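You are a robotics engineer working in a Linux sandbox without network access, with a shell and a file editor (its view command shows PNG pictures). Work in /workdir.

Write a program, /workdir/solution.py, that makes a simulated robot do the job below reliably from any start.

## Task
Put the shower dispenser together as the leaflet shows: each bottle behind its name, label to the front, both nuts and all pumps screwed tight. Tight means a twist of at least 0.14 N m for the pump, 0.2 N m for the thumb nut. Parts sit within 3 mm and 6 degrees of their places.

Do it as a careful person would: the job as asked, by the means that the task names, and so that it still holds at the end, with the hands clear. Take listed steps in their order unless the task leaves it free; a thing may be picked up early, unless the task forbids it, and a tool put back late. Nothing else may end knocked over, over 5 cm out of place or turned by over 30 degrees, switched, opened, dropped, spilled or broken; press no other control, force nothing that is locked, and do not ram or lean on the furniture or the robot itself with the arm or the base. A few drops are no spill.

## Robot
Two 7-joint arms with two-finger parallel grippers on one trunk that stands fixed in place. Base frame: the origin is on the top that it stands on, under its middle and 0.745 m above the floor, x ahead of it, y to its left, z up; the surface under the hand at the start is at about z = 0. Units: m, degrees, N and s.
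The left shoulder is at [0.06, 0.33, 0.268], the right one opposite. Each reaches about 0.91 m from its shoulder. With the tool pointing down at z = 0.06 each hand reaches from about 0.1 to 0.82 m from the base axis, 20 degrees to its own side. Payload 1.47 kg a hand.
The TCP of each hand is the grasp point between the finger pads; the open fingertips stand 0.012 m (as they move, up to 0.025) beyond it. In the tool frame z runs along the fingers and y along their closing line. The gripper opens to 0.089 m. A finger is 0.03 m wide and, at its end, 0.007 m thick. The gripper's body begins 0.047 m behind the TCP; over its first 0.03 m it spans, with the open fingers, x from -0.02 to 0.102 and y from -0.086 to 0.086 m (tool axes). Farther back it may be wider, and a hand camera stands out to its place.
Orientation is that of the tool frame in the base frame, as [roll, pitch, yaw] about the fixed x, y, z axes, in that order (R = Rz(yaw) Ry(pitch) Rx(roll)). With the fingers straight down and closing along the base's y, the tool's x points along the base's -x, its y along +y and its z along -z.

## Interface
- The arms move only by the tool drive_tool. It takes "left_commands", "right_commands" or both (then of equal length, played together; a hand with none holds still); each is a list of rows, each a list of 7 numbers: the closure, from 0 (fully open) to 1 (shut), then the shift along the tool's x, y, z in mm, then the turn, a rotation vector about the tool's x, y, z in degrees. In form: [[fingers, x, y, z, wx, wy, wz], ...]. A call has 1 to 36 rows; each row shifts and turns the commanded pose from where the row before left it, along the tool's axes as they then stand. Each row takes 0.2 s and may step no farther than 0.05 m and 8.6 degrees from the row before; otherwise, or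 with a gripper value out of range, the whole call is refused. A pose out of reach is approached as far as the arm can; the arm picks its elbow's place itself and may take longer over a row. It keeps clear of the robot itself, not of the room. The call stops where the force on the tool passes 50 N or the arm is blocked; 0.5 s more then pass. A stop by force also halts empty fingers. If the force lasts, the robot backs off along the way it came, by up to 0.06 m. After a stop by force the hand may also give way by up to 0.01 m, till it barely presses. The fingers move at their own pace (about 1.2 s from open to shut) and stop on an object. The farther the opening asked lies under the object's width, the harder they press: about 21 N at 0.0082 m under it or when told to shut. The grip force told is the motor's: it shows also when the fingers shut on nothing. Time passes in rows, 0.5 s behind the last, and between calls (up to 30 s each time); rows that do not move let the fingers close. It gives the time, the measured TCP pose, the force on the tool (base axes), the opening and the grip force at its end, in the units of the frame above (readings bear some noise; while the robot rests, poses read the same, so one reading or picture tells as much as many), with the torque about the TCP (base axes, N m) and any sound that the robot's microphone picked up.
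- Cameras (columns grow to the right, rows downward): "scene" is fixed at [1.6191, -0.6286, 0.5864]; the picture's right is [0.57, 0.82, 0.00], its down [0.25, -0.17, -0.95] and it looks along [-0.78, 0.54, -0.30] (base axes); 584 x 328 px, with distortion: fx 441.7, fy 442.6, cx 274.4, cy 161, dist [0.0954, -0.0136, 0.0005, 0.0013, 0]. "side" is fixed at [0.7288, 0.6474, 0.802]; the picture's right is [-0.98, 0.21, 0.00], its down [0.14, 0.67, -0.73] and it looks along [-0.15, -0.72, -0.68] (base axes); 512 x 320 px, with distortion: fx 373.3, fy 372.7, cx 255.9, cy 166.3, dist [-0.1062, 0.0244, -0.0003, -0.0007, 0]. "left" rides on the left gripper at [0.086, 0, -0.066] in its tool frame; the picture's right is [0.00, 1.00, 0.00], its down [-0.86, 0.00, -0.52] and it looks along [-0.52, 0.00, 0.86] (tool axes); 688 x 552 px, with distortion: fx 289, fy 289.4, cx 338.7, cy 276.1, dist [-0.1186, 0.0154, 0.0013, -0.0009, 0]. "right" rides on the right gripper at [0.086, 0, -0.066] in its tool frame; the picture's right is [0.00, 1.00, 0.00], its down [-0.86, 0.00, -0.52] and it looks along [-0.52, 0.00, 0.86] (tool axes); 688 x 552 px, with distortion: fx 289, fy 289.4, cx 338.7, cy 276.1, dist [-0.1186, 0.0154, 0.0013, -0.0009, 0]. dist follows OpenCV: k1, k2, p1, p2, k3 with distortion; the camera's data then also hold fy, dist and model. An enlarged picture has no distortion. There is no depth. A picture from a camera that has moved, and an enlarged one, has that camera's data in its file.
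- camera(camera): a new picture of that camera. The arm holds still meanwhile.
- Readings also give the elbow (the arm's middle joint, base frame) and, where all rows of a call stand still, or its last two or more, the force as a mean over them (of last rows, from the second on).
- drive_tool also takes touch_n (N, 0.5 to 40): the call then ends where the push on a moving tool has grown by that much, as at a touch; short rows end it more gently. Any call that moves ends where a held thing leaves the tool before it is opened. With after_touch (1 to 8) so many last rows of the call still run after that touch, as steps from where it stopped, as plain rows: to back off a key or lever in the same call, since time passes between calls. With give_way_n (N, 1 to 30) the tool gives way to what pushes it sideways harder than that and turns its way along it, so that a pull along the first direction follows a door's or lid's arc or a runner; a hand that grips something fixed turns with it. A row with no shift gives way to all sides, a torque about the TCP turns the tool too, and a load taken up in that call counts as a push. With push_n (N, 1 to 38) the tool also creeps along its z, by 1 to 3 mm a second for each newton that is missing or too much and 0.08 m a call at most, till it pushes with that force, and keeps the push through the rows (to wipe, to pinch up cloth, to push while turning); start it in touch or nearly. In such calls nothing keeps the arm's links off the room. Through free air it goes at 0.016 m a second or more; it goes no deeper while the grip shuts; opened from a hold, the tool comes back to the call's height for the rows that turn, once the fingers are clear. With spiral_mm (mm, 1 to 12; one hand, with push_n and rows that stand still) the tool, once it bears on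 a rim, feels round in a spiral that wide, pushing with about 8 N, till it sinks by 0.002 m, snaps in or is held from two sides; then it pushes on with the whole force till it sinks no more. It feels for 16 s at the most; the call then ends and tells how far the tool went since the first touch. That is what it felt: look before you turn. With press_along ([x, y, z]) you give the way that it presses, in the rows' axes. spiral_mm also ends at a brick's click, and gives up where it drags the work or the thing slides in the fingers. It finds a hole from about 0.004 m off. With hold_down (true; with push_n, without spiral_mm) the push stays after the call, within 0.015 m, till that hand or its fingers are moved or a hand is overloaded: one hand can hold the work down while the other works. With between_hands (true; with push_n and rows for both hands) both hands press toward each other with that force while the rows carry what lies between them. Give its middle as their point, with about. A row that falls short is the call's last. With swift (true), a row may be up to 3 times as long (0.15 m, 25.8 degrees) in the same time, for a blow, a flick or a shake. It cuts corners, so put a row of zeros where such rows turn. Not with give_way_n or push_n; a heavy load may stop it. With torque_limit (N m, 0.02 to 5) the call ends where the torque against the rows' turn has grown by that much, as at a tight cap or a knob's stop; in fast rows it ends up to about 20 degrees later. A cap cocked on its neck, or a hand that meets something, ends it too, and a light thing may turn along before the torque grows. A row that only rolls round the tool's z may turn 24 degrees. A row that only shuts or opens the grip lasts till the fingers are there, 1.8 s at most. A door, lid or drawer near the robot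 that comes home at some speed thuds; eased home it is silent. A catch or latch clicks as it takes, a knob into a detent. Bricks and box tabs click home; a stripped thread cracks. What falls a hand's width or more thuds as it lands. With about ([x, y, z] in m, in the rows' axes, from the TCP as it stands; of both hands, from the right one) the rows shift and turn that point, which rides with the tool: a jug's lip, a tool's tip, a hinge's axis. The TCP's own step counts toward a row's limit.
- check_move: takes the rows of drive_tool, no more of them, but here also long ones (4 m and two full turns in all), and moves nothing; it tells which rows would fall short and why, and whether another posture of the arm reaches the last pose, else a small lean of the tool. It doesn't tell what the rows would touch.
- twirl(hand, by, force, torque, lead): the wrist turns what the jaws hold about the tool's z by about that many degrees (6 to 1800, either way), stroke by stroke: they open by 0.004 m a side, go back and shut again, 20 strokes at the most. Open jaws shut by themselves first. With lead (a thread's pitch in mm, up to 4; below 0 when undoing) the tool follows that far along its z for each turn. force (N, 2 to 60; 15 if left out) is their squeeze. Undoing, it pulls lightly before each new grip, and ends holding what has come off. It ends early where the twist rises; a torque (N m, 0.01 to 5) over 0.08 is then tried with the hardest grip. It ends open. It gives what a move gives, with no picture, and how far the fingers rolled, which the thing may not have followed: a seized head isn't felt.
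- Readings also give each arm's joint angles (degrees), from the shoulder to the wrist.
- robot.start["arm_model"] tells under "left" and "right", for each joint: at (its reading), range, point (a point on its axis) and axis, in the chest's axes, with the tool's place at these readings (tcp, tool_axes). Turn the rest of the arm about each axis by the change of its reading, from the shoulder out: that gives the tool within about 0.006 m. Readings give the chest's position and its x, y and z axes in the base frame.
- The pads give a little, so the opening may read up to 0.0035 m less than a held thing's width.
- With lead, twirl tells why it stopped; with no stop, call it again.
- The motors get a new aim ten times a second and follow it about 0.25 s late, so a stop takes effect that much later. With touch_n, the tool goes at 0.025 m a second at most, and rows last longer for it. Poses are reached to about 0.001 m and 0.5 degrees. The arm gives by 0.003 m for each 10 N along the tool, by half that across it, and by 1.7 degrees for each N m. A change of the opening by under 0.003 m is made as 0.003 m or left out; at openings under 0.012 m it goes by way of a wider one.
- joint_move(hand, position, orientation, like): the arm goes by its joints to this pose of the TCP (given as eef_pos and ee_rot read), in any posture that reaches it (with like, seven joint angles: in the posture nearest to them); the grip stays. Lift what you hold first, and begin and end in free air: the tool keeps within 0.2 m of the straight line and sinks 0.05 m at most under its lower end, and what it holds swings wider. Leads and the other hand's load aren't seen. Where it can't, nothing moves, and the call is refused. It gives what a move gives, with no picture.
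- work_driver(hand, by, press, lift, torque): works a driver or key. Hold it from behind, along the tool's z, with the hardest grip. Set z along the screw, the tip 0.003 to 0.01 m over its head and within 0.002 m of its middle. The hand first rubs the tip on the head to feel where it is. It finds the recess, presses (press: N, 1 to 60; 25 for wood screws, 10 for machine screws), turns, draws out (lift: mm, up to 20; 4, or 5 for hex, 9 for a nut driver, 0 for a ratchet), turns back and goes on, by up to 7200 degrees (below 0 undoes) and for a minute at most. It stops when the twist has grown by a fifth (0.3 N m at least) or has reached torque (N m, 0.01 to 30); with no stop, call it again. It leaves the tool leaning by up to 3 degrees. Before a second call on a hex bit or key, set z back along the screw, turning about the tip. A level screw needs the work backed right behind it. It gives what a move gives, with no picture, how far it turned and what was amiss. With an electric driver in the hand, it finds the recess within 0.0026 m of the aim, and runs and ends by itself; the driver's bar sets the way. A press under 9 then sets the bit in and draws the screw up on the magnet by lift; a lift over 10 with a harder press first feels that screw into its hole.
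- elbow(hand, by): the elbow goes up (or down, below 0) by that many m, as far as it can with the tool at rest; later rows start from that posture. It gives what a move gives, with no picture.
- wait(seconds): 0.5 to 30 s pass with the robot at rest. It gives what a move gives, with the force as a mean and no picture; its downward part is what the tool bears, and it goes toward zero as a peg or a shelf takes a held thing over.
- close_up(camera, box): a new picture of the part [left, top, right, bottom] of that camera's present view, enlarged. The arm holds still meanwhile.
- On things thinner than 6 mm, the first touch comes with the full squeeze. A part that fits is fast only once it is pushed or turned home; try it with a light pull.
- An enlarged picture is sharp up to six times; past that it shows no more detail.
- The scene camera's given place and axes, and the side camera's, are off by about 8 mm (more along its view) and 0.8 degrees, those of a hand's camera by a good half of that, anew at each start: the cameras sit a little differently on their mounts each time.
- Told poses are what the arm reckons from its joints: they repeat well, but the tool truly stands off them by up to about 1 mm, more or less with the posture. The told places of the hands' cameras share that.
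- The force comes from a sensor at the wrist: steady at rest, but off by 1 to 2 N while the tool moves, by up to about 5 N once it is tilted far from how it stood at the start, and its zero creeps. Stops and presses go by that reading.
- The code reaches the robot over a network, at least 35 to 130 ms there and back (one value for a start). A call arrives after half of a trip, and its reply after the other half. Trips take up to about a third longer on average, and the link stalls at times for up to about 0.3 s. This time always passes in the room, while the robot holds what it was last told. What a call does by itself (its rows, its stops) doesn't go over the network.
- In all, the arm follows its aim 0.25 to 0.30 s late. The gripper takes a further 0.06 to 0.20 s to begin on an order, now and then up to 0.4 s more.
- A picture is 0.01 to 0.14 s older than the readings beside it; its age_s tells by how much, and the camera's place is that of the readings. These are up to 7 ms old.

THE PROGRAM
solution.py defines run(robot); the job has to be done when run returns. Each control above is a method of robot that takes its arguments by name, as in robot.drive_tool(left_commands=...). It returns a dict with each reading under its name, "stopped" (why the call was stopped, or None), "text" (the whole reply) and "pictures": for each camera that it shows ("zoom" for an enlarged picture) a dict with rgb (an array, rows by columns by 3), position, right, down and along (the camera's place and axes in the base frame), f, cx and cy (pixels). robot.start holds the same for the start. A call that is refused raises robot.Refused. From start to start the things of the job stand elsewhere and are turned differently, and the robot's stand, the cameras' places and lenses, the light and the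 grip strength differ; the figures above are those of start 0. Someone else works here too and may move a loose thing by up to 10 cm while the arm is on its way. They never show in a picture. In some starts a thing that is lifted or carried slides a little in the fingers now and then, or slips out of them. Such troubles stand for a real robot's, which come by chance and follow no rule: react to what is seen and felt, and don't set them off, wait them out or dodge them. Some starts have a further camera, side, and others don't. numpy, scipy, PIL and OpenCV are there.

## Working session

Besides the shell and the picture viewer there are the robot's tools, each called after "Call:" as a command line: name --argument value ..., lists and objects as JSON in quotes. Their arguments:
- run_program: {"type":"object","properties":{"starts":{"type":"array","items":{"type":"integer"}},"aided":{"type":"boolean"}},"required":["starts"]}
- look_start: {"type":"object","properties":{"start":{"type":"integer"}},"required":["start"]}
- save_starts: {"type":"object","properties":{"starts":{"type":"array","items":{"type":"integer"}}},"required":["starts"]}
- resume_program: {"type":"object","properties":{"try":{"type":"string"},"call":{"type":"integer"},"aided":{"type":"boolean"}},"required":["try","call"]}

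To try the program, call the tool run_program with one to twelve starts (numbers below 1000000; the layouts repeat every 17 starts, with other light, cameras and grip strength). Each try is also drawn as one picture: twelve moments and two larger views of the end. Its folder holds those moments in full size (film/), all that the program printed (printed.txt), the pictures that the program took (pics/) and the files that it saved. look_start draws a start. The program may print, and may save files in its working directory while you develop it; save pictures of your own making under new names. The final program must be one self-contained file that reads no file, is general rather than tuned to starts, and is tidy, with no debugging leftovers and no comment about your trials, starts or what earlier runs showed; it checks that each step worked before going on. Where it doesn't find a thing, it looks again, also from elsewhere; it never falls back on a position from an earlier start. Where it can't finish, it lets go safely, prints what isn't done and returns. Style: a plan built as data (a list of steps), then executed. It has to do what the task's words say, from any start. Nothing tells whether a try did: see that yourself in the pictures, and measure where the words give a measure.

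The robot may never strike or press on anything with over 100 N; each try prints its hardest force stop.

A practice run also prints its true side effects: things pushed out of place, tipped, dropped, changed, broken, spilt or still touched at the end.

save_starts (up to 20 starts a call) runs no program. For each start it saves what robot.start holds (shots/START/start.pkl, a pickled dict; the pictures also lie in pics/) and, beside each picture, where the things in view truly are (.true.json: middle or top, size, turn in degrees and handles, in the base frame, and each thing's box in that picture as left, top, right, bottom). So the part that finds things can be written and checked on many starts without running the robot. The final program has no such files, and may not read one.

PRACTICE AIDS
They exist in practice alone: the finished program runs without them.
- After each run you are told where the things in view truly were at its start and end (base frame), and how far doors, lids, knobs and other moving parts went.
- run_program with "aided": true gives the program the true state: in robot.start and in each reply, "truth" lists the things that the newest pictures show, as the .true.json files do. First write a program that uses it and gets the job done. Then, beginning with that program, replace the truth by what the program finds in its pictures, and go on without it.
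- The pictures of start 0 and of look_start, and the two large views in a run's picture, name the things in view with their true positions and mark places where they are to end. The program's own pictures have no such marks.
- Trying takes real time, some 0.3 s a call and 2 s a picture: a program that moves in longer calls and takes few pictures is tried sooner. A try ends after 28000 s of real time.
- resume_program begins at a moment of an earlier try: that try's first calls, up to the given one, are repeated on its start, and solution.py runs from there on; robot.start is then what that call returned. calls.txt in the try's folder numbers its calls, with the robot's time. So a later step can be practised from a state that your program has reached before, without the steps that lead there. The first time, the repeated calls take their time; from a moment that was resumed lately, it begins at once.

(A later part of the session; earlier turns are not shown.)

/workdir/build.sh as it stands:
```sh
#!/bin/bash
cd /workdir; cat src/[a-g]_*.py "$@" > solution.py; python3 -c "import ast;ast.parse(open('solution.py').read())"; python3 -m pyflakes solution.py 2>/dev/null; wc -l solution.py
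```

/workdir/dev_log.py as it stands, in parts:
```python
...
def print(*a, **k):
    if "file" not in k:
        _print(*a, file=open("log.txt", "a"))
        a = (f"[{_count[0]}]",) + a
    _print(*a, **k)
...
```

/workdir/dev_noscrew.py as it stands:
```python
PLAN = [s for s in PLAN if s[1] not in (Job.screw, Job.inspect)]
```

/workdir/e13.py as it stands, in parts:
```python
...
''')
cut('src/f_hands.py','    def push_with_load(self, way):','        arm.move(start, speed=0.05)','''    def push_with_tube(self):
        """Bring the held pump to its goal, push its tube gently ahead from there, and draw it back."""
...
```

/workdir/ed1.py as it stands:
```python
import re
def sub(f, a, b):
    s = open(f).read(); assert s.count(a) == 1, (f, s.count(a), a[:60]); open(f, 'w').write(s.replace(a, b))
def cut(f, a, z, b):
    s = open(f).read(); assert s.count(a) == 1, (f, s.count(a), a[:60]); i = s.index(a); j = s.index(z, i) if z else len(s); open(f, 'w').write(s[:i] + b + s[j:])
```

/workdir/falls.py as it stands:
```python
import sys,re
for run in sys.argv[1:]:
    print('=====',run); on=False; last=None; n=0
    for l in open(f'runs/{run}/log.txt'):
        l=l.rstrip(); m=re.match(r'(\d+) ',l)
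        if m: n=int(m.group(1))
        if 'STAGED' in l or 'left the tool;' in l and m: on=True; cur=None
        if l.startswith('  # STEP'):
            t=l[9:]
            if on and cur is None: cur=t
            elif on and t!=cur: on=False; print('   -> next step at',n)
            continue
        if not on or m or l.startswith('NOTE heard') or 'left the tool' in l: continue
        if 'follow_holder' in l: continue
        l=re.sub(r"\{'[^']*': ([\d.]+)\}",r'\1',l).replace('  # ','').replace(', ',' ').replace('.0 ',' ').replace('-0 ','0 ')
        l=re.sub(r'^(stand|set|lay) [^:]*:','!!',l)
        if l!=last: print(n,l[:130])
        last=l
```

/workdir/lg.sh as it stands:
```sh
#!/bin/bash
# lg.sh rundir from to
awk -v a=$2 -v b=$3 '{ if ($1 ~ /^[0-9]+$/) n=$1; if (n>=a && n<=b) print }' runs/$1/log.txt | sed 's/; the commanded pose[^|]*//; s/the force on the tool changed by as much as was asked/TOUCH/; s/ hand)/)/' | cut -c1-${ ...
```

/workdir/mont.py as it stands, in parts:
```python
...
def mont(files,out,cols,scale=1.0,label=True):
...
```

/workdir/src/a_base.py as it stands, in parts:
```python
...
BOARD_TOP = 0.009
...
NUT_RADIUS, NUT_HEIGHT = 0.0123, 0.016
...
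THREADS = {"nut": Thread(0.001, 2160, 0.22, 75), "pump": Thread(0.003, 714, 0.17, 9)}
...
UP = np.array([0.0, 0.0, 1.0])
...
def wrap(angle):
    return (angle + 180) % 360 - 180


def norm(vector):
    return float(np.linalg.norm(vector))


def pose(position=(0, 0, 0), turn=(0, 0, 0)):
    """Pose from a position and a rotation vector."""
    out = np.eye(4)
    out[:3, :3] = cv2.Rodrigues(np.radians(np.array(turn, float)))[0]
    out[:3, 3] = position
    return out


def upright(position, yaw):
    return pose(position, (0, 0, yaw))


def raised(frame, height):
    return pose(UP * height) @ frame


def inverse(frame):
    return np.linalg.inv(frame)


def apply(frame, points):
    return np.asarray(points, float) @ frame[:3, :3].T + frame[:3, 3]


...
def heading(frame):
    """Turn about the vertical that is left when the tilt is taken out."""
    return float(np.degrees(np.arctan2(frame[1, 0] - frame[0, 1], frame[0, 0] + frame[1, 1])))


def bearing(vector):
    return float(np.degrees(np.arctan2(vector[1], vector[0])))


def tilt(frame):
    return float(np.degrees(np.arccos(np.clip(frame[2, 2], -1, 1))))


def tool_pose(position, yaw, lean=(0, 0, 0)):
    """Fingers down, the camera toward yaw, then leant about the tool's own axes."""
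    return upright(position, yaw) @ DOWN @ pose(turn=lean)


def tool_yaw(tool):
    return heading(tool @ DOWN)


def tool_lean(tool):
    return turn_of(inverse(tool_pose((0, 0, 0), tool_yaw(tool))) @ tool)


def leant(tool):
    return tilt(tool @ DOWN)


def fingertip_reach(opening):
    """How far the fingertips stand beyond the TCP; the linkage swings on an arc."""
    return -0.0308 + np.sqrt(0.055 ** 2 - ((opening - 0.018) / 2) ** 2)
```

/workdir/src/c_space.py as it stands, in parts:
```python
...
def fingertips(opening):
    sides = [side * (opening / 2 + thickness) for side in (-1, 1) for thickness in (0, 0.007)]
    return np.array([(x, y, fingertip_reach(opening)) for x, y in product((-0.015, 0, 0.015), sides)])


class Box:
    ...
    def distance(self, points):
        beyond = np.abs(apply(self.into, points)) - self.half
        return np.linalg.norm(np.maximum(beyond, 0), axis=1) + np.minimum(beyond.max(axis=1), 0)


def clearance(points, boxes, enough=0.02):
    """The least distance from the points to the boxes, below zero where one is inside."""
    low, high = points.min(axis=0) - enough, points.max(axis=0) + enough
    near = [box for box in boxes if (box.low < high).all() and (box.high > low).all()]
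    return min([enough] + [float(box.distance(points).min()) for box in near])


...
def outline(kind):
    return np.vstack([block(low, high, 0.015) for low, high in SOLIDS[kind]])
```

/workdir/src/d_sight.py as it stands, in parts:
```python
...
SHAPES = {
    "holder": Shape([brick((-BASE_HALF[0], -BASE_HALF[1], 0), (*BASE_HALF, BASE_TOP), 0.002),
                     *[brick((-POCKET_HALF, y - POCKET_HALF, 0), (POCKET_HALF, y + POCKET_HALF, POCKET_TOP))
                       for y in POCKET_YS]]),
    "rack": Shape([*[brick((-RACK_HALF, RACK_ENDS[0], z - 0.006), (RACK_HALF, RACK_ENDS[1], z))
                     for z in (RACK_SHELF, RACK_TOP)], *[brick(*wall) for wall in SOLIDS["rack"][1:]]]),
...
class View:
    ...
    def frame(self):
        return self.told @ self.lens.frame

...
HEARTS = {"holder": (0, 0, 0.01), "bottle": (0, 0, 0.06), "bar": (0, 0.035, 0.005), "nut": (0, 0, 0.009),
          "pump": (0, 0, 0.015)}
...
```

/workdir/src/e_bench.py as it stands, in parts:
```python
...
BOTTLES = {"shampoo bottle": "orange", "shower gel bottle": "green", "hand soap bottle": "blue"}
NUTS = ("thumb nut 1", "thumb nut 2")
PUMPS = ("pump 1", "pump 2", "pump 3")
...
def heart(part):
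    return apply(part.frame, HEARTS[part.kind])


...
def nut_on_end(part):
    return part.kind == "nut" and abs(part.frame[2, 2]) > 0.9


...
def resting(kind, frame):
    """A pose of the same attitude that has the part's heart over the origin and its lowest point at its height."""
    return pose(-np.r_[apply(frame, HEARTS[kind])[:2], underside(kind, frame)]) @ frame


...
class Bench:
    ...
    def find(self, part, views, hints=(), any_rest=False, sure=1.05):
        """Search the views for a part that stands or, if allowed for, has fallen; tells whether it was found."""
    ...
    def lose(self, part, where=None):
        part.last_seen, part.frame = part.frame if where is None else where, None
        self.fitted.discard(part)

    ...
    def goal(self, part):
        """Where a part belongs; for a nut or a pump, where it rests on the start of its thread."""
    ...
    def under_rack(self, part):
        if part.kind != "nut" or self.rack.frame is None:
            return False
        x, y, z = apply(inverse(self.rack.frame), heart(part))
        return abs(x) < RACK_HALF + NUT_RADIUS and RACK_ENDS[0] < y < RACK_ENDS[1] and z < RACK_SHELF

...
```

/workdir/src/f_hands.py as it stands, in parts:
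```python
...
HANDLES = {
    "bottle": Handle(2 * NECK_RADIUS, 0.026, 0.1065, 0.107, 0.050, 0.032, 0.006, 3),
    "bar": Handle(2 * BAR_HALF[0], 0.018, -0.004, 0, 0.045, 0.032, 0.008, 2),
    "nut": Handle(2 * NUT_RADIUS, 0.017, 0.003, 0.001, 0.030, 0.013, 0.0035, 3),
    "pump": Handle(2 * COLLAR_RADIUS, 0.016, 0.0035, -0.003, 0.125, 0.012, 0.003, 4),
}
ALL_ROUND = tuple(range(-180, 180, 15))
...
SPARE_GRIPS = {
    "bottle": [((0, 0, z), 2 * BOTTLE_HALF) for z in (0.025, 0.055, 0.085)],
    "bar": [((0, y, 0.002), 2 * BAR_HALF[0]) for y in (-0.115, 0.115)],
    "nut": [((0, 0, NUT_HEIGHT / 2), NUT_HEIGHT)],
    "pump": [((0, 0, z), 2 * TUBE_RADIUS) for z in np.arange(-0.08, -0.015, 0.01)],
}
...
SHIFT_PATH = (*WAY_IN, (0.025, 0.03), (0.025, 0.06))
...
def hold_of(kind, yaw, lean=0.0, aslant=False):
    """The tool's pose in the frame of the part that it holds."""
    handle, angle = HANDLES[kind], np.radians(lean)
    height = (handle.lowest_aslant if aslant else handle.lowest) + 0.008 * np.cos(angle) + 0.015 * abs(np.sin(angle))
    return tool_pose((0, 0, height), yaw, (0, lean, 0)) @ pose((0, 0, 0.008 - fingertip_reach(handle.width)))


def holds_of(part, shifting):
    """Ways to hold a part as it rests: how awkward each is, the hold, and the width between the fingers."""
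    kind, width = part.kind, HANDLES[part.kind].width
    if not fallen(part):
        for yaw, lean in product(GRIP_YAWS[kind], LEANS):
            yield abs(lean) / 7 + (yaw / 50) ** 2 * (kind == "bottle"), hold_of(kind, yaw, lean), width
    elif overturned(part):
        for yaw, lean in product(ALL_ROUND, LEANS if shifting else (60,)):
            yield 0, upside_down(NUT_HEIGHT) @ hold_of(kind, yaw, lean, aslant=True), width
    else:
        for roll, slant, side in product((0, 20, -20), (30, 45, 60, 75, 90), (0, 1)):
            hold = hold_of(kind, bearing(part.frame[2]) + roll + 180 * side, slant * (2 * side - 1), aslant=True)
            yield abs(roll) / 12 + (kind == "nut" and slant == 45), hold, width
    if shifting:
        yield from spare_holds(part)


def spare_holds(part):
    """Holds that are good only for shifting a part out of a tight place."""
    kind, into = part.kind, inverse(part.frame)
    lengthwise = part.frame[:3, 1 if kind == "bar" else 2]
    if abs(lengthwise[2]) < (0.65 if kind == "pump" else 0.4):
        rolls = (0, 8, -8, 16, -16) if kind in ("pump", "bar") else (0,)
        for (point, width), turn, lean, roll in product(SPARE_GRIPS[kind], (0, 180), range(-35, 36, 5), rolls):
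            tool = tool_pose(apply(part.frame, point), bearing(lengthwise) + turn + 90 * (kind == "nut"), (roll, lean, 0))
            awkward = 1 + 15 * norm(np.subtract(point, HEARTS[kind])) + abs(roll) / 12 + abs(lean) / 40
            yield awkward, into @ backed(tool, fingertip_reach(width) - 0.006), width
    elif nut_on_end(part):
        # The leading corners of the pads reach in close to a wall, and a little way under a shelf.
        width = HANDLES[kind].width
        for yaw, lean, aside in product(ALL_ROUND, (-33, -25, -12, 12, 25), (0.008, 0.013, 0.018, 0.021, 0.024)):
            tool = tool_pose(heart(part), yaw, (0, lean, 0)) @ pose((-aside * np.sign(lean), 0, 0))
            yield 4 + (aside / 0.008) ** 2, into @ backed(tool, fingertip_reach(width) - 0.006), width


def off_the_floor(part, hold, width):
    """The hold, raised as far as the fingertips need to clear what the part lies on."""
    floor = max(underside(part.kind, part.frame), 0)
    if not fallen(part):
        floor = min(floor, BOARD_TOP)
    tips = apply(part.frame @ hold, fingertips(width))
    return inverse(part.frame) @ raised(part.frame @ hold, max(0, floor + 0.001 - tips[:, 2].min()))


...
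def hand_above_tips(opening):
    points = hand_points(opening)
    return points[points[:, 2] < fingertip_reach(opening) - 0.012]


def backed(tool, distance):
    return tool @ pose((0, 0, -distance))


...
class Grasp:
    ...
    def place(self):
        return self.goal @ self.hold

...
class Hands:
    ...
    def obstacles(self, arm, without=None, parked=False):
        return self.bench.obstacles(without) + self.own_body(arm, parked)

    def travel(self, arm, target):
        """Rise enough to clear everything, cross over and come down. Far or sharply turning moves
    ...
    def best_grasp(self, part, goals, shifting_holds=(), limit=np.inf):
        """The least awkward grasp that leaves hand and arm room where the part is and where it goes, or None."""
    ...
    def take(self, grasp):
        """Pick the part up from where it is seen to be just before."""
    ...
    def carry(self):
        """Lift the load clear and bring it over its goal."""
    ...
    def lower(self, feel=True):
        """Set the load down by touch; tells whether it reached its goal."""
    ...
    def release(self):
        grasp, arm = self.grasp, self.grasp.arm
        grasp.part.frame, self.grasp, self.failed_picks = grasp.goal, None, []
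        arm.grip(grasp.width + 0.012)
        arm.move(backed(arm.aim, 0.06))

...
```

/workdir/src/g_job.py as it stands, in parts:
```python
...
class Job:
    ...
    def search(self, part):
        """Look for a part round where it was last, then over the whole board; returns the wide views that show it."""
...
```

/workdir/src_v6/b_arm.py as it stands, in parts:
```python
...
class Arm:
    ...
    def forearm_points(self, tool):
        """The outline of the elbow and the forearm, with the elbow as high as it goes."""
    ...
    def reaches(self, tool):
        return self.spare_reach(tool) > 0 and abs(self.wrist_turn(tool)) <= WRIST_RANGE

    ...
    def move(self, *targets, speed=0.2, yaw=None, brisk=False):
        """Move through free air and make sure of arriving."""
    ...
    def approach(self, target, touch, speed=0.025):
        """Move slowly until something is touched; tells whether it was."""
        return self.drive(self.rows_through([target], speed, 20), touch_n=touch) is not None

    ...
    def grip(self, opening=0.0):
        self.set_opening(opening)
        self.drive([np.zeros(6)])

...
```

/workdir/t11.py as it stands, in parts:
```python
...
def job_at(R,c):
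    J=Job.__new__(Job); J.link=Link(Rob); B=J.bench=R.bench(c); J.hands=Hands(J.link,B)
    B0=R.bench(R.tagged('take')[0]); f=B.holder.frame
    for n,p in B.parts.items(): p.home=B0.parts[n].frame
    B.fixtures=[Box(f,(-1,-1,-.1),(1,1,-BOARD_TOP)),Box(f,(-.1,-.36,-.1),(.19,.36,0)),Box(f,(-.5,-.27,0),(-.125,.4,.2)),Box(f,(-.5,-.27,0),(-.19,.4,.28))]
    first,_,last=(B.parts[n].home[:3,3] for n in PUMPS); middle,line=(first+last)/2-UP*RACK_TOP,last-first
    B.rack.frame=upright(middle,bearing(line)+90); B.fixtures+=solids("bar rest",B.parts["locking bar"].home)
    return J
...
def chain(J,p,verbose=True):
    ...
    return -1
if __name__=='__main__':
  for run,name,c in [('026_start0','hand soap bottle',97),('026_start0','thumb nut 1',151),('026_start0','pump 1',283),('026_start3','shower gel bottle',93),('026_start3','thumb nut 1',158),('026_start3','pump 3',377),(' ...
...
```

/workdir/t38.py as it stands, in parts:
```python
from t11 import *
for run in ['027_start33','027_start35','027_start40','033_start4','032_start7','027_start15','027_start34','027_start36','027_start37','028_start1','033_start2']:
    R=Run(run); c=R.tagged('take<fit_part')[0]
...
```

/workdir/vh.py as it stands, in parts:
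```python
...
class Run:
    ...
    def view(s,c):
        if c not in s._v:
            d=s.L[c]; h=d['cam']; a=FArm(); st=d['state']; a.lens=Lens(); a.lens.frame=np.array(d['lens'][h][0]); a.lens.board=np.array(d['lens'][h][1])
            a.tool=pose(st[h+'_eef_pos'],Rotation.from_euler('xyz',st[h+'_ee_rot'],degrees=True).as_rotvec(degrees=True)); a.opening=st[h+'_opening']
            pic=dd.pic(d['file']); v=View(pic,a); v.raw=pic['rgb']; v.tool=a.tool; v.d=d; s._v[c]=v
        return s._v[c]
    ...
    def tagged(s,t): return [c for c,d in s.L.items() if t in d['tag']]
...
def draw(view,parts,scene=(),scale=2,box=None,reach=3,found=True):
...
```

```bash
cd /workdir && cat > dev_rack.py <<'E'


# ==== dev only: stage nuts deep under the rack
def _variant(job): return int(abs(job.link.robot.start["left_eef_pos"][0]) * 1e4) % 3
_staged = set()
def stage_nut(job, name, k):
    if name in _staged: return
    _staged.add(name)
    bench, hands = job.bench, job.hands; part = bench.parts[name]; rack = bench.rack.frame
    if part.frame is None: job.search(part)
    choices = [[(1, -0.005, 0.006), (-1, 0.085, 0.0)], [(-1, 0.08, 0.006), (1, 0.015, 0.004)], [(-1, 0.09, -0.003), (1, 0.075, 0.006)]][_variant(job)]
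    for side, x, depth in choices[k:] + [(-1, 0.085, 0.004), (1, 0.0, 0.005), (1, 0.08, 0.005)]:
        spot = apply(rack, (side * 0.043, 0.045 - x, 0)); spot[2] = BOARD_TOP
        g = hands.best_grasp(part, [upright(spot, a) for a in range(0, 360, 90)], [(0, hold_of("nut", a, l), 0.0246) for a in ALL_ROUND for l in (0, 20, -20)])
        if not g: continue
        arm = g.arm
        for flip in (0, 1):
            tool = tool_pose((0, 0, 0), heading(rack) + 90 - 90 * side + 180 * flip, (0, 25 - 50 * flip, 0))
            tips = apply(tool, fingertips(0.0)); lead = (side * tips @ rack[:3, 0]).min()
            end = pose(apply(rack, (side * (0.021 - depth - lead), 0.045 - x, 0)) * (1, 1, 0) + UP * (BOARD_TOP + 0.0015 - tips[:, 2].min())) @ tool
            start = pose(rack[:3, 0] * side * (0.04 + depth)) @ end
            if all(arm.reaches(t) and arm.reaches(raised(t, .15)) and clearance(apply(t, hand_above_tips(0.0)), bench.obstacles(part)) > -0.0005 for t in (start, end)): break
        else: continue
        hands.take(g); hands.carry(); hands.lower(feel=False); hands.release()
        arm.grip(); hands.travel(arm, raised(start, 0.04)); arm.approach(start, touch=5); arm.approach(end, touch=5); arm.move(start); arm.grip(0.03); arm.move(raised(start, 0.05))
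        bench.lose(part, part.home)
        return print("STAGED", name, side, x, depth)
    print("no staging for", name)
_plan = []
for _s in PLAN:
    if _s[0].startswith("set thumb nut"): _plan.append(("stage", stage_nut, _s[2], NUTS.index(_s[2])))
    if not _s[0].startswith("set pump"): _plan.append(_s)
PLAN = _plan
ATTEMPTS = 3
E
./build.sh dev_noscrew.py dev_rack.py dev_log.py; df -h . | tail -1
```

```text
2016 solution.py
/dev/vda        252G  2.2G   79G   3% /
```

Call:
run_program --starts '[4,6,15,2,8]' --aided true

```text
start 4: the program ran to its end; ended at 282 s after 137 calls; force stops 0; side effects: none; picture: runs/034_start4/film.png
truly, at the start (base frame, m): shampoo bottle middle [0.56, -0.288, 0.075], turned 96.0 degrees; shower gel bottle middle [0.47, -0.23, 0.075], turned 82.0 degrees; hand soap bottle middle [0.65, -0.346, 0.075], turned 94.0 degrees; locking bar middle [0.655, -0.03, 0.024], turned 90.0 degrees; pump middle [0.635, 0.247, 0.091], turned -180.0 degrees; pump middle [0.56, 0.247, 0.091], turned -180.0 degrees; pump middle [0.485, 0.247, 0.091], turned -180.0 degrees; thumb nut middle [0.662, 0.148, 0.017], turned -32.0 degrees; thumb nut middle [0.57, 0.16, 0.017], turned 90.0 degrees; shower dispenser leaflet middle [0.223, 0.019, 0.133], turned 86.0 degrees; dispenser holder middle [0.515, -0.03, 0.077], turned 90.0 degrees; beige work board middle [0.56, -0.03, 0.061], turned 90.0 degrees
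truly, at the end (base frame, m): shampoo bottle middle [0.515, -0.1, 0.087], turned 90.0 degrees; shower gel bottle middle [0.515, -0.029, 0.087], turned 91.0 degrees; hand soap bottle middle [0.514, 0.04, 0.087], turned 90.0 degrees; locking bar middle [0.514, -0.029, 0.129], turned 90.0 degrees; pump middle [0.635, 0.248, 0.091], turned -180.0 degrees; pump middle [0.56, 0.248, 0.091], turned -180.0 degrees; pump middle [0.485, 0.247, 0.091], turned -180.0 degrees; thumb nut middle [0.515, -0.152, 0.146], turned -114.0 degrees; thumb nut middle [0.515, 0.092, 0.146], turned 152.0 degrees; shower dispenser leaflet middle [0.223, 0.019, 0.133], turned 86.0 degrees
[103] no staging for thumb nut 1
[120] no staging for thumb nut 2
[137] The dispenser is put together.
[137] real time 468 cpu 33 turned []

start 6: the program ran to its end; ended at 273 s after 141 calls; force stops 0; side effects: none; picture: runs/034_start6/film.png
truly, at the start (base frame, m): shampoo bottle middle [0.263, -0.175, 0.075], turned 51.0 degrees; shower gel bottle middle [0.221, -0.064, 0.075], turned 56.0 degrees; hand soap bottle middle [0.286, -0.28, 0.075], turned 49.0 degrees; locking bar middle [0.513, -0.06, 0.024], turned 45.0 degrees; pump middle [0.695, 0.15, 0.091], turned 135.0 degrees; pump middle [0.642, 0.203, 0.091], turned 135.0 degrees; pump middle [0.588, 0.256, 0.091], turned 135.0 degrees; thumb nut middle [0.644, 0.093, 0.017], turned 11.0 degrees; thumb nut middle [0.587, 0.134, 0.017], turned 45.0 degrees; shower dispenser leaflet middle [0.269, 0.297, 0.133], turned 67.0 degrees; dispenser holder middle [0.414, 0.039, 0.077], turned 45.0 degrees; beige work board middle [0.445, 0.007, 0.061], turned 45.0 degrees
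truly, at the end (base frame, m): shampoo bottle middle [0.364, -0.01, 0.087], turned 45.0 degrees; shower gel bottle middle [0.413, 0.039, 0.087], turned 45.0 degrees; hand soap bottle middle [0.463, 0.089, 0.087], turned 45.0 degrees; locking bar middle [0.414, 0.04, 0.129], turned 45.0 degrees; pump middle [0.695, 0.15, 0.091], turned 135.0 degrees; pump middle [0.642, 0.203, 0.091], turned 135.0 degrees; pump middle [0.588, 0.256, 0.091], turned 135.0 degrees; thumb nut middle [0.5, 0.125, 0.146], turned 117.0 degrees; thumb nut middle [0.327, -0.047, 0.146], turned 93.0 degrees; shower dispenser leaflet middle [0.269, 0.297, 0.133], turned 67.0 degrees
[107] no staging for thumb nut 1
[124] no staging for thumb nut 2
[141] The dispenser is put together.
[141] real time 405 cpu 34 turned []

start 15: the program ran to its end; ended at 249 s after 136 calls; force stops 0; side effects: none; picture: runs/034_start15/film.png
truly, at the start (base frame, m): shampoo bottle middle [0.671, -0.161, 0.075], turned 141.0 degrees; shower gel bottle middle [0.566, -0.184, 0.075], turned 127.0 degrees; hand soap bottle middle [0.775, -0.138, 0.075], turned 139.0 degrees; locking bar middle [0.555, 0.089, 0.024], turned 135.0 degrees; pump middle [0.345, 0.27, 0.091], turned -135.0 degrees; pump middle [0.292, 0.217, 0.091], turned -135.0 degrees; pump middle [0.239, 0.164, 0.091], turned -135.0 degrees; thumb nut middle [0.429, 0.225, 0.017], turned 180.0 degrees; thumb nut middle [0.361, 0.163, 0.017], turned 135.0 degrees; beige work board middle [0.488, 0.021, 0.061], turned 135.0 degrees; dispenser holder middle [0.456, -0.011, 0.077], turned 135.0 degrees; shower dispenser leaflet middle [0.271, -0.186, 0.076], turned 135.0 degrees
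truly, at the end (base frame, m): shampoo bottle middle [0.506, -0.06, 0.087], turned 135.0 degrees; shower gel bottle middle [0.456, -0.011, 0.087], turned 134.0 degrees; hand soap bottle middle [0.407, 0.039, 0.087], turned 135.0 degrees; locking bar middle [0.457, -0.01, 0.129], turned 135.0 degrees; pump middle [0.345, 0.27, 0.091], turned -135.0 degrees; pump middle [0.292, 0.217, 0.091], turned -135.0 degrees; pump middle [0.239, 0.164, 0.091], turned -135.0 degrees; thumb nut middle [0.543, -0.097, 0.146], turned 134.0 degrees; thumb nut middle [0.37, 0.076, 0.146], turned 144.0 degrees; shower dispenser leaflet middle [0.271, -0.186, 0.076], turned 135.0 degrees
[104] no staging for thumb nut 1
[119] no staging for thumb nut 2
[136] The dispenser is put together.
[136] real time 383 cpu 38 turned []

start 2: the program ran to its end; ended at 245 s after 133 calls; force stops 0; side effects: none; picture: runs/034_start2/film.png
truly, at the start (base frame, m): shampoo bottle middle [0.576, -0.176, 0.075], turned 31.0 degrees; shower gel bottle middle [0.47, -0.13, 0.075], turned 82.0 degrees; hand soap bottle middle [0.666, -0.239, 0.075], turned -76.0 degrees; locking bar middle [0.655, 0.07, 0.024], turned 90.0 degrees; pump middle [0.635, 0.347, 0.091], turned -180.0 degrees; pump middle [0.56, 0.347, 0.091], turned -180.0 degrees; pump middle [0.485, 0.347, 0.091], turned -180.0 degrees; thumb nut middle [0.65, 0.26, 0.017], turned 90.0 degrees; thumb nut middle [0.578, 0.267, 0.017], turned 37.0 degrees; shower dispenser leaflet middle [0.233, 0.099, 0.133], turned 89.0 degrees; dispenser holder middle [0.515, 0.07, 0.077], turned 90.0 degrees; beige work board middle [0.56, 0.07, 0.061], turned 90.0 degrees
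truly, at the end (base frame, m): shampoo bottle middle [0.514, 0.0, 0.087], turned 90.0 degrees; shower gel bottle middle [0.514, 0.07, 0.087], turned 90.0 degrees; hand soap bottle middle [0.515, 0.14, 0.087], turned 91.0 degrees; locking bar middle [0.516, 0.071, 0.129], turned 90.0 degrees; pump middle [0.635, 0.347, 0.091], turned -180.0 degrees; pump middle [0.56, 0.347, 0.091], turned -180.0 degrees; pump middle [0.485, 0.347, 0.091], turned -180.0 degrees; thumb nut middle [0.515, -0.052, 0.146], turned 86.0 degrees; thumb nut middle [0.515, 0.192, 0.146], turned 102.0 degrees; shower dispenser leaflet middle [0.233, 0.099, 0.133], turned 89.0 degrees
[101] no staging for thumb nut 1
[116] no staging for thumb nut 2
[133] The dispenser is put together.
[133] real time 366 cpu 33 turned []

start 8: the program ran to its end; ended at 312 s after 172 calls; force stops 0; side effects: none; picture: runs/034_start8/film.png
truly, at the start (base frame, m): shampoo bottle middle [0.56, -0.288, 0.075], turned 96.0 degrees; shower gel bottle middle [0.47, -0.23, 0.075], turned 82.0 degrees; hand soap bottle middle [0.655, -0.363, 0.075], turned -168.0 degrees; locking bar middle [0.655, -0.03, 0.024], turned 90.0 degrees; pump middle [0.635, 0.247, 0.091], turned -180.0 degrees; pump middle [0.56, 0.247, 0.091], turned -180.0 degrees; pump middle [0.485, 0.247, 0.091], turned -180.0 degrees; thumb nut middle [0.65, 0.16, 0.017], turned 90.0 degrees; thumb nut middle [0.57, 0.16, 0.017], turned 90.0 degrees; shower dispenser leaflet middle [0.218, 0.013, 0.133], turned 94.0 degrees; dispenser holder middle [0.515, -0.03, 0.077], turned 90.0 degrees; red t-shirt middle [0.54, 0.786, 0.028], its own corners (two of the hem, then the upper outer ends) [[0.603, 0.768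, 0.002], [0.574, 0.855, 0.002], [0.544, 0.882, 0.001], [0.584, 0.704, 0.001]], the middle of its top edge [0.44, 0.807, 0.002], 20% lying open; beige work board middle [0.56, -0.03, 0.061], turned 90.0 degrees
truly, at the end (base frame, m): shampoo bottle middle [0.514, -0.1, 0.087], turned 90.0 degrees; shower gel bottle middle [0.515, -0.03, 0.087], turned 90.0 degrees; hand soap bottle middle [0.515, 0.04, 0.087], turned 90.0 degrees; locking bar middle [0.515, -0.029, 0.129], turned 90.0 degrees; pump middle [0.635, 0.247, 0.091], turned -180.0 degrees; pump middle [0.56, 0.247, 0.091], turned -180.0 degrees; pump middle [0.485, 0.247, 0.091], turned -180.0 degrees; thumb nut middle [0.515, -0.152, 0.146], turned 75.0 degrees; thumb nut middle [0.55, 0.158, 0.022], turned 93.0 degrees; shower dispenser leaflet middle [0.218, 0.013, 0.133], turned 94.0 degrees
[98] no staging for thumb nut 1
[114] no staging for thumb nut 2
[125] set thumb nut 2 on its thread: the left hand did not arrive (stopped in row 6 (left hand): the held thing left the tool; the commanded pose is now the measured one)
[148] set thumb nut 2 on its thread: no hand can get the thumb nut 2 to its place
[170] set thumb nut 2 on its thread: no hand can get the thumb nut 2 to its place
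[172] Not done: set thumb nut 2 on its thread; clear the hands
[172] real time 460 cpu 60 turned []
```

```bash
cd /workdir && python3 falls.py 034_start8 | cut -c1-200; ./lg.sh 034_start8 118 127 220; cat > t39.py <<'E'
from t11 import *
def picks(J,p,n=8):
    B=J.bench; out=[]
    for (awk,hold,w),arm in product(holds_of(p,True),J.hands.arms):
        pick=p.frame@off_the_floor(p,hold,w); pts=hand_above_tips(w+HANDLES[p.kind].play)
        if leant(pick)>66 or not(arm.reaches(pick) and arm.reaches(raised(pick,.15))): continue
        boxes=J.hands.obstacles(arm,p,True); worst=(.02,)
        for b,u in SHIFT_PATH:
            P=apply(raised(backed(pick,b),u),pts)
            for bx in boxes:
                if clearance(P,[bx])<min(worst[0],.02):
                    d=bx.distance(P); worst=(d.min(),(b,u),(pts[d.argmin()]*1000).round().tolist(),(apply(inverse(B.holder.frame),(bx.low+bx.high)/2)*1000).round().tolist())
        out.append((round(float(worst[0])*1000,1),arm.name[0],round(w*1000),round(awk,1),'yaw',round(wrap(tool_yaw(pick)-heading(B.holder.frame))),tool_lean(pick).round().tolist()[:2],*worst[1:],'fore',round(1000*clearance(arm.forearm_points(pick),boxes))))
    for o in sorted(out,key=lambda o:-o[0])[:n]: print('  ',o)
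if __name__=='__main__':
    R=Run('034_start8'); cs=[c for c in R.L if 135<c<=148 and 'zoom' in R.L[c]['cams']]; J=job_at(R,cs[-1]); p=J.bench.parts[NUTS[1]]
    J.bench.find(p,[R.view(c) for c in cs],[p.frame],True,.95)
    print((inverse(J.bench.holder.frame)@p.frame)[:3]*100,tilt(p.frame)); picks(J,p,8); chain(J,p)
    from mont import mont
    mont([draw(R.view(c),[p],J.bench.scene,2,300) for c in cs],'v/u.png',4)
E
python3 t39.py
```

```text
===== 034_start8
135 find thumb nut 2 True 0.83 ('at' [43.7 190.1 12.5 123.7 7.5 -123.6])
148 find thumb nut 2 True 0.35 [-1.3 0.7 0 3.3 -0.3 0.0]
148 recheck pump 1 0.94 0.94 [-0.2 -0.4 0.1 0 0 -0.6]
148 recheck pump 2 0.94 0.94 [-0.1 -0.3 0.1 0 0 -0.1]
148 recheck pump 3 0.91 0.91 [0.2 -0.2 0.1 0 0 0.9]
148 !! no hand can get the thumb nut 2 to its place
158 find thumb nut 2 True 0.63 ('at' [43.7 189.5 12.8 125.3 4.4 -125.2])
170 find thumb nut 2 True 0.33 [-1 0 -0.2 0.2 0 -0.0]
170 recheck pump 1 0.94 0.94 [0 0.1 0.1 0 0 0.1]
170 recheck pump 2 0.95 0.95 [0.1 0.1 0 0 0 0.4]
170 recheck pump 3 0.89 0.89 [0 0.3 0 0 0 -0.3]
170 !! no hand can get the thumb nut 2 to its place
172 Not done: set thumb nut 2 on its thread; clear the hands
172 end shampoo bottle [1 -69.9 12.6 0 0 -0.0]
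172 end shower gel bottle [0.9 -0.4 12.6 0 0 -0.0]
172 end hand soap bottle [1.9 69.7 12.7 0 0 0.0]
172 end locking bar [0.2 0.8 116.8 0 0 -0.1]
172 end thumb nut 1 [0.3 -122.3 129.6 0 0 -23.6]
172 end pump 1 [-29 270.9 112 0 0 90.2]
172 end pump 2 [46 270.9 112 0 0 90.2]
172 end pump 3 [120.9 270.9 112.3 0 0 90.0]
172 real time 460 cpu 60 turned []
118 242 l joint 0  [0.5708, 0.1455, 0.3195] [179.6, 10.1, -91.7] F [-0.3, 0.5, 0.1] M [-0.09, -0.02, -0.01] op 0.042 0.0 j [28, -4, -8, -68] 
119 244 l drive 8  [0.5717, 0.1447, 0.1125] [-179.8, 9.8, -91.6] F [0.2, 0.3, -0.3] M [-0.05, 0.04, 0.01] op 0.042 0.1 j [26, -3, -10, -63] 
120 camera left take<fit_part
  # recheck thumb nut 2 0.9 {'thumb nut 2': 0.9} [-0.3, 0.2, -0.0, -0.0, -0.0, -0.6]
121 245 l drive 2  [0.5706, 0.1455, 0.1078] [-179.8, 9.8, -92.3] F [0.1, 0.4, 0.2] M [-0.07, 0.03, 0.0] op 0.042 0.0 j [26, -3, -10, -63] 
122 249 l drive 16 {'touch_n': 5.0} [0.5725, 0.1574, 0.0386] [-179.8, 9.8, -92.3] F [-0.1, 0.3, 0.1] M [-0.06, 0.0, 0.0] op 0.042 0.1 j [25, -3, -11, -63] 
123 250 l drive 1  [0.5725, 0.1577, 0.0384] [-179.8, 9.8, -92.3] F [-0.2, 0.5, 0.2] M [-0.09, -0.02, 0.0] op 0.0252 27.9 j [25, -3, -11, -63] 
124 252 l drive 4  [0.5718, 0.1574, 0.0687] [-179.8, 9.8, -92.3] F [0.0, 0.5, -0.4] M [-0.08, 0.0, 0.0] op 0.0252 27.4 j [24, -3, -11, -63] 
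125 253 l drive 14  [0.5652, 0.1494, 0.1641] [-179.4, 9.8, -84.4] F [-0.2, 0.1, 0.4] M [-0.02, -0.02, 0.0] op 0.0 21.1 j [26, -3, -9, -57] stopped in row 6 (left): the held thing left the tool
set thumb nut 2 on its thread: the left hand did not arrive (stopped in row 6 (left): the held thing left the tool
126 255 l drive 1  [0.5651, 0.1491, 0.1639] [-179.5, 9.8, -84.4] F [-0.2, 0.2, 0.0] M [-0.04, -0.02, -0.01] op 0.0141 0.0 j [26, -3, -9, -57] 
127 256 l drive 5  [0.5657, 0.1392, 0.2232] [-179.5, 9.8, -84.4] F [-0.1, 0.2, -0.1] M [-0.03, -0.02, -0.01] op 0.0141 0.0 j [26, -2, -9, -57] 
  # STEP set thumb nut 2 on its thread
[[  -0.4    6.4  -99.8    4.4]
 [  -0.1  -99.8   -6.4   18.9]
 [-100.     0.1    0.4    1.4]] 89.77307087482033
   (1.0, 'r', 16, 1.1, 'yaw', -86, [0.0, -5.0], (0, 0), [88.0, 14.0, -62.0], [2.0, 70.0, 65.0], 'fore', 0)
   (1.0, 'l', 16, 1.1, 'yaw', -86, [0.0, -5.0], (0, 0), [88.0, 14.0, -62.0], [2.0, 70.0, 65.0], 'fore', 20)
   (1.0, 'r', 16, 1.0, 'yaw', -86, [0.0, 0.0], (0, 0), [95.0, 14.0, -83.0], [2.0, 70.0, 65.0], 'fore', -5)
   (1.0, 'l', 16, 1.0, 'yaw', -86, [0.0, 0.0], (0, 0), [95.0, 14.0, -83.0], [2.0, 70.0, 65.0], 'fore', 20)
   (0.9, 'r', 16, 1.3, 'yaw', -86, [0.0, -10.0], (0, 0), [81.0, 14.0, -62.0], [2.0, 70.0, 65.0], 'fore', 5)
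   (0.9, 'l', 16, 1.3, 'yaw', -86, [0.0, -10.0], (0, 0), [81.0, 14.0, -62.0], [2.0, 70.0, 65.0], 'fore', 20)
   (-2.4, 'r', 16, 1.4, 'yaw', -86, [0.0, -15.0], (0.05, 0), [23.0, 29.0, -47.0], [0.0, 1.0, 120.0], 'fore', 10)
   (-2.4, 'l', 16, 1.4, 'yaw', -86, [0.0, -15.0], (0.05, 0), [23.0, 29.0, -47.0], [0.0, 1.0, 120.0], 'fore', 20)
    NONE None 0 s
```

View /workdir/v/u.png

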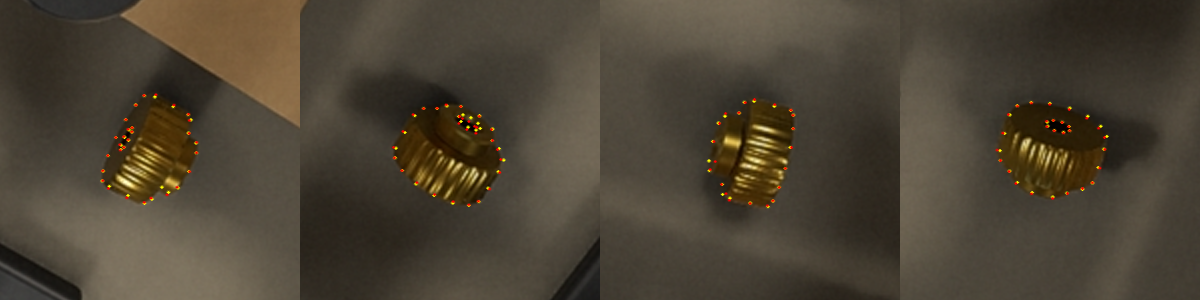

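```bash
cd /workdir; grep -l "MC\|rng" t*.py; head -40 $(grep -l "rng" t1[2-9].py t2*.py | tail -1)
```

```text
t13.py
t14.py
t30.py
from t11 import *
import sys
from collections import Counter
def why(J,p):
    B=J.bench; out=[]
    for (awk,hold,w),arm in product(holds_of(p,True),J.hands.arms):
        pick=p.frame@off_the_floor(p,hold,w); pts=hand_above_tips(w+HANDLES[p.kind].play)
        if leant(pick)>66 or not(arm.reaches(pick) and arm.reaches(raised(pick,.15))): continue
        boxes=J.hands.obstacles(arm,p,True)
        allp=np.vstack([apply(raised(backed(pick,b),u),pts) for b,u in PICK_PATH]+[arm.forearm_points(pick)])
        m=min([(clearance(allp,[bx]),i) for i,bx in enumerate(boxes)]); bx=boxes[m[1]]
        out.append((round(m[0]*1000),arm.name[0],(apply(inverse(B.holder.frame),(bx.low+bx.high)/2)*1000).round().astype(int).tolist()))
    if not out: return 'NOREACH'
    best=max(out)
    if best[0]<=2: return f'NOPICK {best}'
    if not fallen(p): return 'NOPLACE-standing'
    lies=p.frame; costs=[]
    for f in list(B.resting_places(p))[::3]:
        p.frame=f; g=J.hands.best_grasp(p,B.next_places(p)[:2]); costs.append(g.cost if g else 99)
    p.frame=lies
    return f'pick {sorted(set(o[1] for o in out if o[0]>2))} places {len(costs)} best {np.sort(costs)[:3]}'
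seed=int(sys.argv[1]); N=int(sys.argv[2]); rng=np.random.default_rng(seed); res=Counter()
runs=['025_start21','025_start22','025_start23','025_start27','025_start28','025_start29','025_start31','026_start0','026_start3','026_start8']
RR={r:Run(r) for r in runs}
names=list(BOTTLES)+['locking bar']+list(NUTS)+list(PUMPS)
kinds=sys.argv[3:] or ['bottle','bar','nut','pump']
for i in range(N):
    R=RR[runs[i%len(runs)]]; J=job_at(R,R.tagged('take')[0]); B=J.bench
    name=rng.choice([n for n in names if B.parts[n].kind in kinds]); p=B.parts[name]
    for n in names[:names.index(name)]: B.parts[n].frame=B.goal(B.parts[n]); B.fitted.add(B.parts[n])
    boxes=B.obstacles(p); way=(B.goal(p)-p.frame)[:2,3]
    for _ in range(200):
        sd={'bottle':.05,'bar':.012,'nut':.035,'pump':.06}[p.kind]
        xy=p.home[:2,3]+way/norm(way)*rng.uniform(0,.1 if p.kind!='bar' else .05)+rng.normal(size=2)*sd
        if p.kind=='bar': f=upright(np.r_[xy,BOARD_TOP+(0 if abs(apply(inverse(p.home),np.r_[xy,0])[0])>.04 else .012)],heading(p.home)+rng.normal()*6)
        else:
            tip={'bottle':90,'pump':96,'nut':rng.choice([180,180,180,90,42,0])}[p.kind]; spin={'bottle':0,'nut':0,'pump':rng.choice([65,-65])}[p.kind]
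            f=pose(np.r_[xy,BOARD_TOP])@resting(p.kind,pose(turn=Rotation.from_euler('ZYZ',[rng.uniform(0,360),tip,spin],degrees=True).as_rotvec(degrees=True)))
        pts=apply(f,outline(p.kind)); pts[:,2]=np.maximum(pts[:,2],BOARD_TOP+.002)
        if clearance(pts,boxes)>.001: break
```

```bash
cd /workdir && cat > t40.py <<'E'
"""MC: fallen parts.  args: seed count kind"""
from t39 import *
rng=np.random.default_rng(int(sys.argv[1])); res=[]; kind=sys.argv[3]
runs=['027_start33','027_start35','027_start40','033_start4','032_start7','027_start15','025_start22','025_start28','025_start29','025_start31']
RR={r:Run(r) for r in runs}; names=list(BOTTLES)+['locking bar']+list(NUTS)+list(PUMPS)
def case(i):
    R=RR[runs[i%len(runs)]]; J=job_at(R,R.tagged('take')[0]); B=J.bench; H=B.holder.frame
    name=rng.choice([n for n in names if B.parts[n].kind==kind]); p=B.parts[name]
    for n in names[:names.index(name)]:
        q=B.parts[n]; q.frame=raised(B.goal(q),-THREADS[q.kind].depth if q.kind in THREADS else 0); B.fitted.add(q)
    boxes=B.obstacles(p); way=(B.goal(p)-p.frame)[:2,3]
    for _ in range(500):
        xy=p.home[:2,3]+way*rng.uniform(0,.7)**2/.7+rng.normal(size=2)*{'bottle':.05,'nut':.035,'pump':.06}[kind]
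        tip={'bottle':90,'pump':96,'nut':rng.choice([180,180,90,90,42,0])}[kind]; spin={'bottle':0,'nut':0,'pump':rng.choice([65,-65])}[kind]
        f=pose(np.r_[xy,BOARD_TOP])@resting(kind,pose(turn=Rotation.from_euler('ZYZ',[rng.uniform(0,360),tip,spin],degrees=True).as_rotvec(degrees=True)))
        pts=apply(f,outline(kind)); pts[:,2]=np.maximum(pts[:,2],BOARD_TOP+.002)
        if clearance(pts,boxes)>.001 and apply(inverse(H),np.r_[xy,0])[0]<.24: break
    p.frame=f; return R,J,p,tip
if __name__=='__main__':
  for i in range(int(sys.argv[2])):
    R,J,p,tip=case(i); f=p.frame; H=J.bench.holder.frame; t0=time.process_time(); k=chain(J,p,False); res.append(k)
    if k<0:
        print(i,R.name,round(heading(H)),p.name,tip,(inverse(H)@f)[:2,3]*1000,'axis',round(wrap(bearing(f[:3,2])-heading(H))),'stuck at',(inverse(H)@p.frame)[:2,3]*1000,round(tilt(p.frame)),'under' if J.bench.under_rack(p) else '',round(time.process_time()-t0),'s',flush=True)
        if len(sys.argv)>4: picks(J,p,1)
  res=np.array(res); print('steps',np.bincount(res[res>=0]),'none',(res<0).mean())
E
timeout 550 python3 t40.py 1 60 nut
```

```text
1 027_start35 0 thumb nut 2 180 [ 15.6 196. ] axis -132 stuck at [ 15.6 196. ] 180  6 s
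6 025_start22 0 thumb nut 1 42 [74.2 27.1] axis -70 stuck at [74.2 27.1] 42  0 s
7 025_start28 0 thumb nut 2 90 [ 36.2 184.4] axis 152 stuck at [ 36.2 184.4] 90  0 s
12 027_start40 -45 thumb nut 1 90 [-30.2 179. ] axis 71 stuck at [-30.2 179. ] 90  0 s
17 025_start28 0 thumb nut 2 42 [ 10.2 222.9] axis -55 stuck at [ 10.2 222.9] 42  0 s
18 025_start29 -45 thumb nut 2 42 [ 35.2 204.8] axis 41 stuck at [ 35.2 204.8] 42  0 s
22 027_start40 -45 thumb nut 1 42 [ 61.2 -37. ] axis 79 stuck at [ 61.2 -37. ] 42  0 s
24 032_start7 0 thumb nut 2 42 [ 43.6 197.2] axis -113 stuck at [ 43.6 197.2] 42  0 s
31 027_start35 0 thumb nut 2 42 [-11.1 192.4] axis 23 stuck at [-11.1 192.4] 42  0 s
39 025_start31 0 thumb nut 2 42 [111.3 220.5] axis -136 stuck at [111.3 220.5] 42  0 s
41 027_start35 0 thumb nut 2 90 [  6.6 176. ] axis 158 stuck at [  6.6 176. ] 90  0 s
42 027_start40 -45 thumb nut 1 90 [ 65.8 213. ] axis -120 stuck at [ 65.8 213. ] 90  1 s
48 025_start29 -45 thumb nut 2 90 [ 16.8 191.2] axis -120 stuck at [ 16.8 191.2] 90  0 s
50 027_start33 0 thumb nut 1 42 [ 17.2 213.2] axis -105 stuck at [ 17.2 213.2] 42  0 s
55 027_start15 45 thumb nut 2 42 [ 52.5 223.5] axis 15 stuck at [ 52.5 223.5] 42  0 s
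steps [ 8  4 16  8  6  3] none 0.25
```

```bash
cd /workdir && cat > e14.py <<'E'
from ed1 import *
sub('src/f_hands.py','''    "nut": [((0, 0, NUT_HEIGHT / 2), NUT_HEIGHT)],
''','')
sub('src/f_hands.py','''        yield from spare_holds(part)
''','''        yield from pinches(part) if kind == "nut" else spare_holds(part)
''')
cut('src/f_hands.py','def spare_holds(part):','def off_the_floor','''def spare_holds(part):
    """Holds that are good only for shifting a long part out of a tight place."""
    kind, into = part.kind, inverse(part.frame)
    lengthwise = part.frame[:3, 1 if kind == "bar" else 2]
    if abs(lengthwise[2]) < (0.65 if kind == "pump" else 0.4):
        rolls = (0,) if kind == "bottle" else (0, 8, -8, 16, -16)
        for (point, width), turn, lean, roll in product(SPARE_GRIPS[kind], (0, 180), range(-35, 36, 5), rolls):
            tool = tool_pose(apply(part.frame, point), bearing(lengthwise) + turn, (roll, lean, 0))
            awkward = 1 + 15 * norm(np.subtract(point, HEARTS[kind])) + abs(roll) / 12 + abs(lean) / 40
            yield awkward, into @ backed(tool, fingertip_reach(width) - 0.006), width


def pinches(nut):
    """Holds for shifting a nut. The leading corners of the pads reach close to a wall, and a little way under a shelf."""
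    body = apply(nut.frame, np.vstack(SHAPES["nut"].pieces))
    for turn, lean, aside in product(ALL_ROUND, (-40, -32, -24, -12, -1, 1, 12, 24, 32), (0, 0.007, 0.013, 0.018)):
        tool = tool_pose(heart(nut), bearing(nut.frame[:3, 2]) + turn, (0, lean, 0))
        across = apply(inverse(tool), body)[:, 1]
        width, askew = np.ptp(across), abs(np.sin(np.radians(2 * turn))) * (not nut_on_end(nut))
        tool = tool @ pose((-np.sign(lean) * aside - 0.006 * np.tan(np.radians(lean)), across.min() + width / 2, 0))
        awkward = 1 + 3 * askew + abs(lean) / 40 + (aside / 0.006) ** 2
        yield awkward, inverse(nut.frame) @ backed(tool, fingertip_reach(width) - 0.006), round(width, 3)


''')
E
python3 e14.py && timeout 550 python3 t40.py 1 60 nut v
```

```text
(no output)
```

```bash
cd /workdir && cat > t41.py <<'E'
import sys; sys.argv=['','1','60','nut']
from t40 import *
import cProfile,pstats
for i in range(3):
    R,J,p,tip=case(i); print(i,tip)
    pr=cProfile.Profile(); pr.enable(); chain(J,p); pr.disable()
    if i==1: pstats.Stats(pr).sort_stats('cumtime').print_stats(14)
E
timeout 500 python3 t41.py | cut -c1-150 | grep -v '^$'
```

```text
0 180
    r cost 5.5 goal tilt 180 at [  70. -200.] lean 30@58->30@91 spare 0.07 0.17 0.0246 9 s
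    r cost 2.6 goal tilt 90 at [  74.5 -192.2] lean 60@62->30@-127 spare 0.17 0.09 0.0246 0 s
    r cost 2.8 goal tilt 0 at [  30. -200.] lean 60@56->30@-171 spare 0.15 0.08 0.0246 0 s
    final r cost 0.5 goal tilt 0 at [  -0. -122.] lean 0@-6->0@-16 spare 0.23 0.22
1 180
    l cost 5.8 goal tilt 180 at [ -10. -200.] lean 1@131->1@169 spare 0.23 0.06 0.025 9 s
    r cost 2.9 goal tilt 90 at [  -1. -200.] lean 60@58->30@157 spare 0.12 0.08 0.0246 0 s
    r cost 2.5 goal tilt 90 at [ -10. -231.] lean 12@66->12@160 spare 0.25 0.19 0.016 7 s
    r cost 2.9 goal tilt 0 at [ -10. -240.] lean 60@72->30@175 spare 0.17 0.09 0.0246 0 s
    final l cost 1.0 goal tilt 0 at [  0. 122.] lean 0@48->0@17 spare 0.05 0.22
         13038882 function calls (12911208 primitive calls) in 16.519 seconds
   Ordered by: cumulative time
   List reduced from 214 to 14 due to restriction <14>
   ncalls  tottime  percall  cumtime  percall filename:lineno(function)
        1    0.000    0.000   16.519   16.519 /workdir/t11.py:19(chain)
        2    0.004    0.002   15.178    7.589 /workdir/src/f_hands.py:293(shifting_grasp)
     1398    0.033    0.000   14.952    0.011 /workdir/src/f_hands.py:265(best_grasp)
     1447    0.016    0.000    7.654    0.005 {built-in method builtins.sorted}
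    17356    0.374    0.000    7.364    0.000 /workdir/src/f_hands.py:239(options)
     1354    0.031    0.000    7.268    0.005 /workdir/src/f_hands.py:295(usable)
    12237    0.459    0.000    4.236    0.000 /workdir/src/c_space.py:61(clearance)
    10612    0.035    0.000    3.781    0.000 /workdir/src/f_hands.py:270(room_along)
     2796    0.005    0.000    3.606    0.001 /workdir/src/f_hands.py:164(obstacles)
    87981    0.969    0.000    3.395    0.000 /workdir/src/c_space.py:49(__init__)
     2841    0.027    0.000    3.290    0.001 /workdir/src/e_bench.py:102(obstacles)
    28410    0.078    0.000    3.252    0.000 /workdir/src/c_space.py:87(solids)
   114824    0.215    0.000    2.827    0.000 /workdir/src/b_arm.py:64(spare_reach)
   211104    0.815    0.000    2.603    0.000 /workdir/src/a_base.py:70(pose)
2 90
    l cost 3.3 goal tilt 90 at [ 103.2 -114.1] lean 32@126->32@-125 spare 0.08 0.05 0.016 13 s
    r cost 2.8 goal tilt 0 at [ 110. -120.] lean 60@66->30@179 spare 0.08 0.16 0.0246 0 s
    final r cost 0.0 goal tilt 0 at [   0. -122.] lean 0@-31->0@-47 spare 0.23 0.21
```

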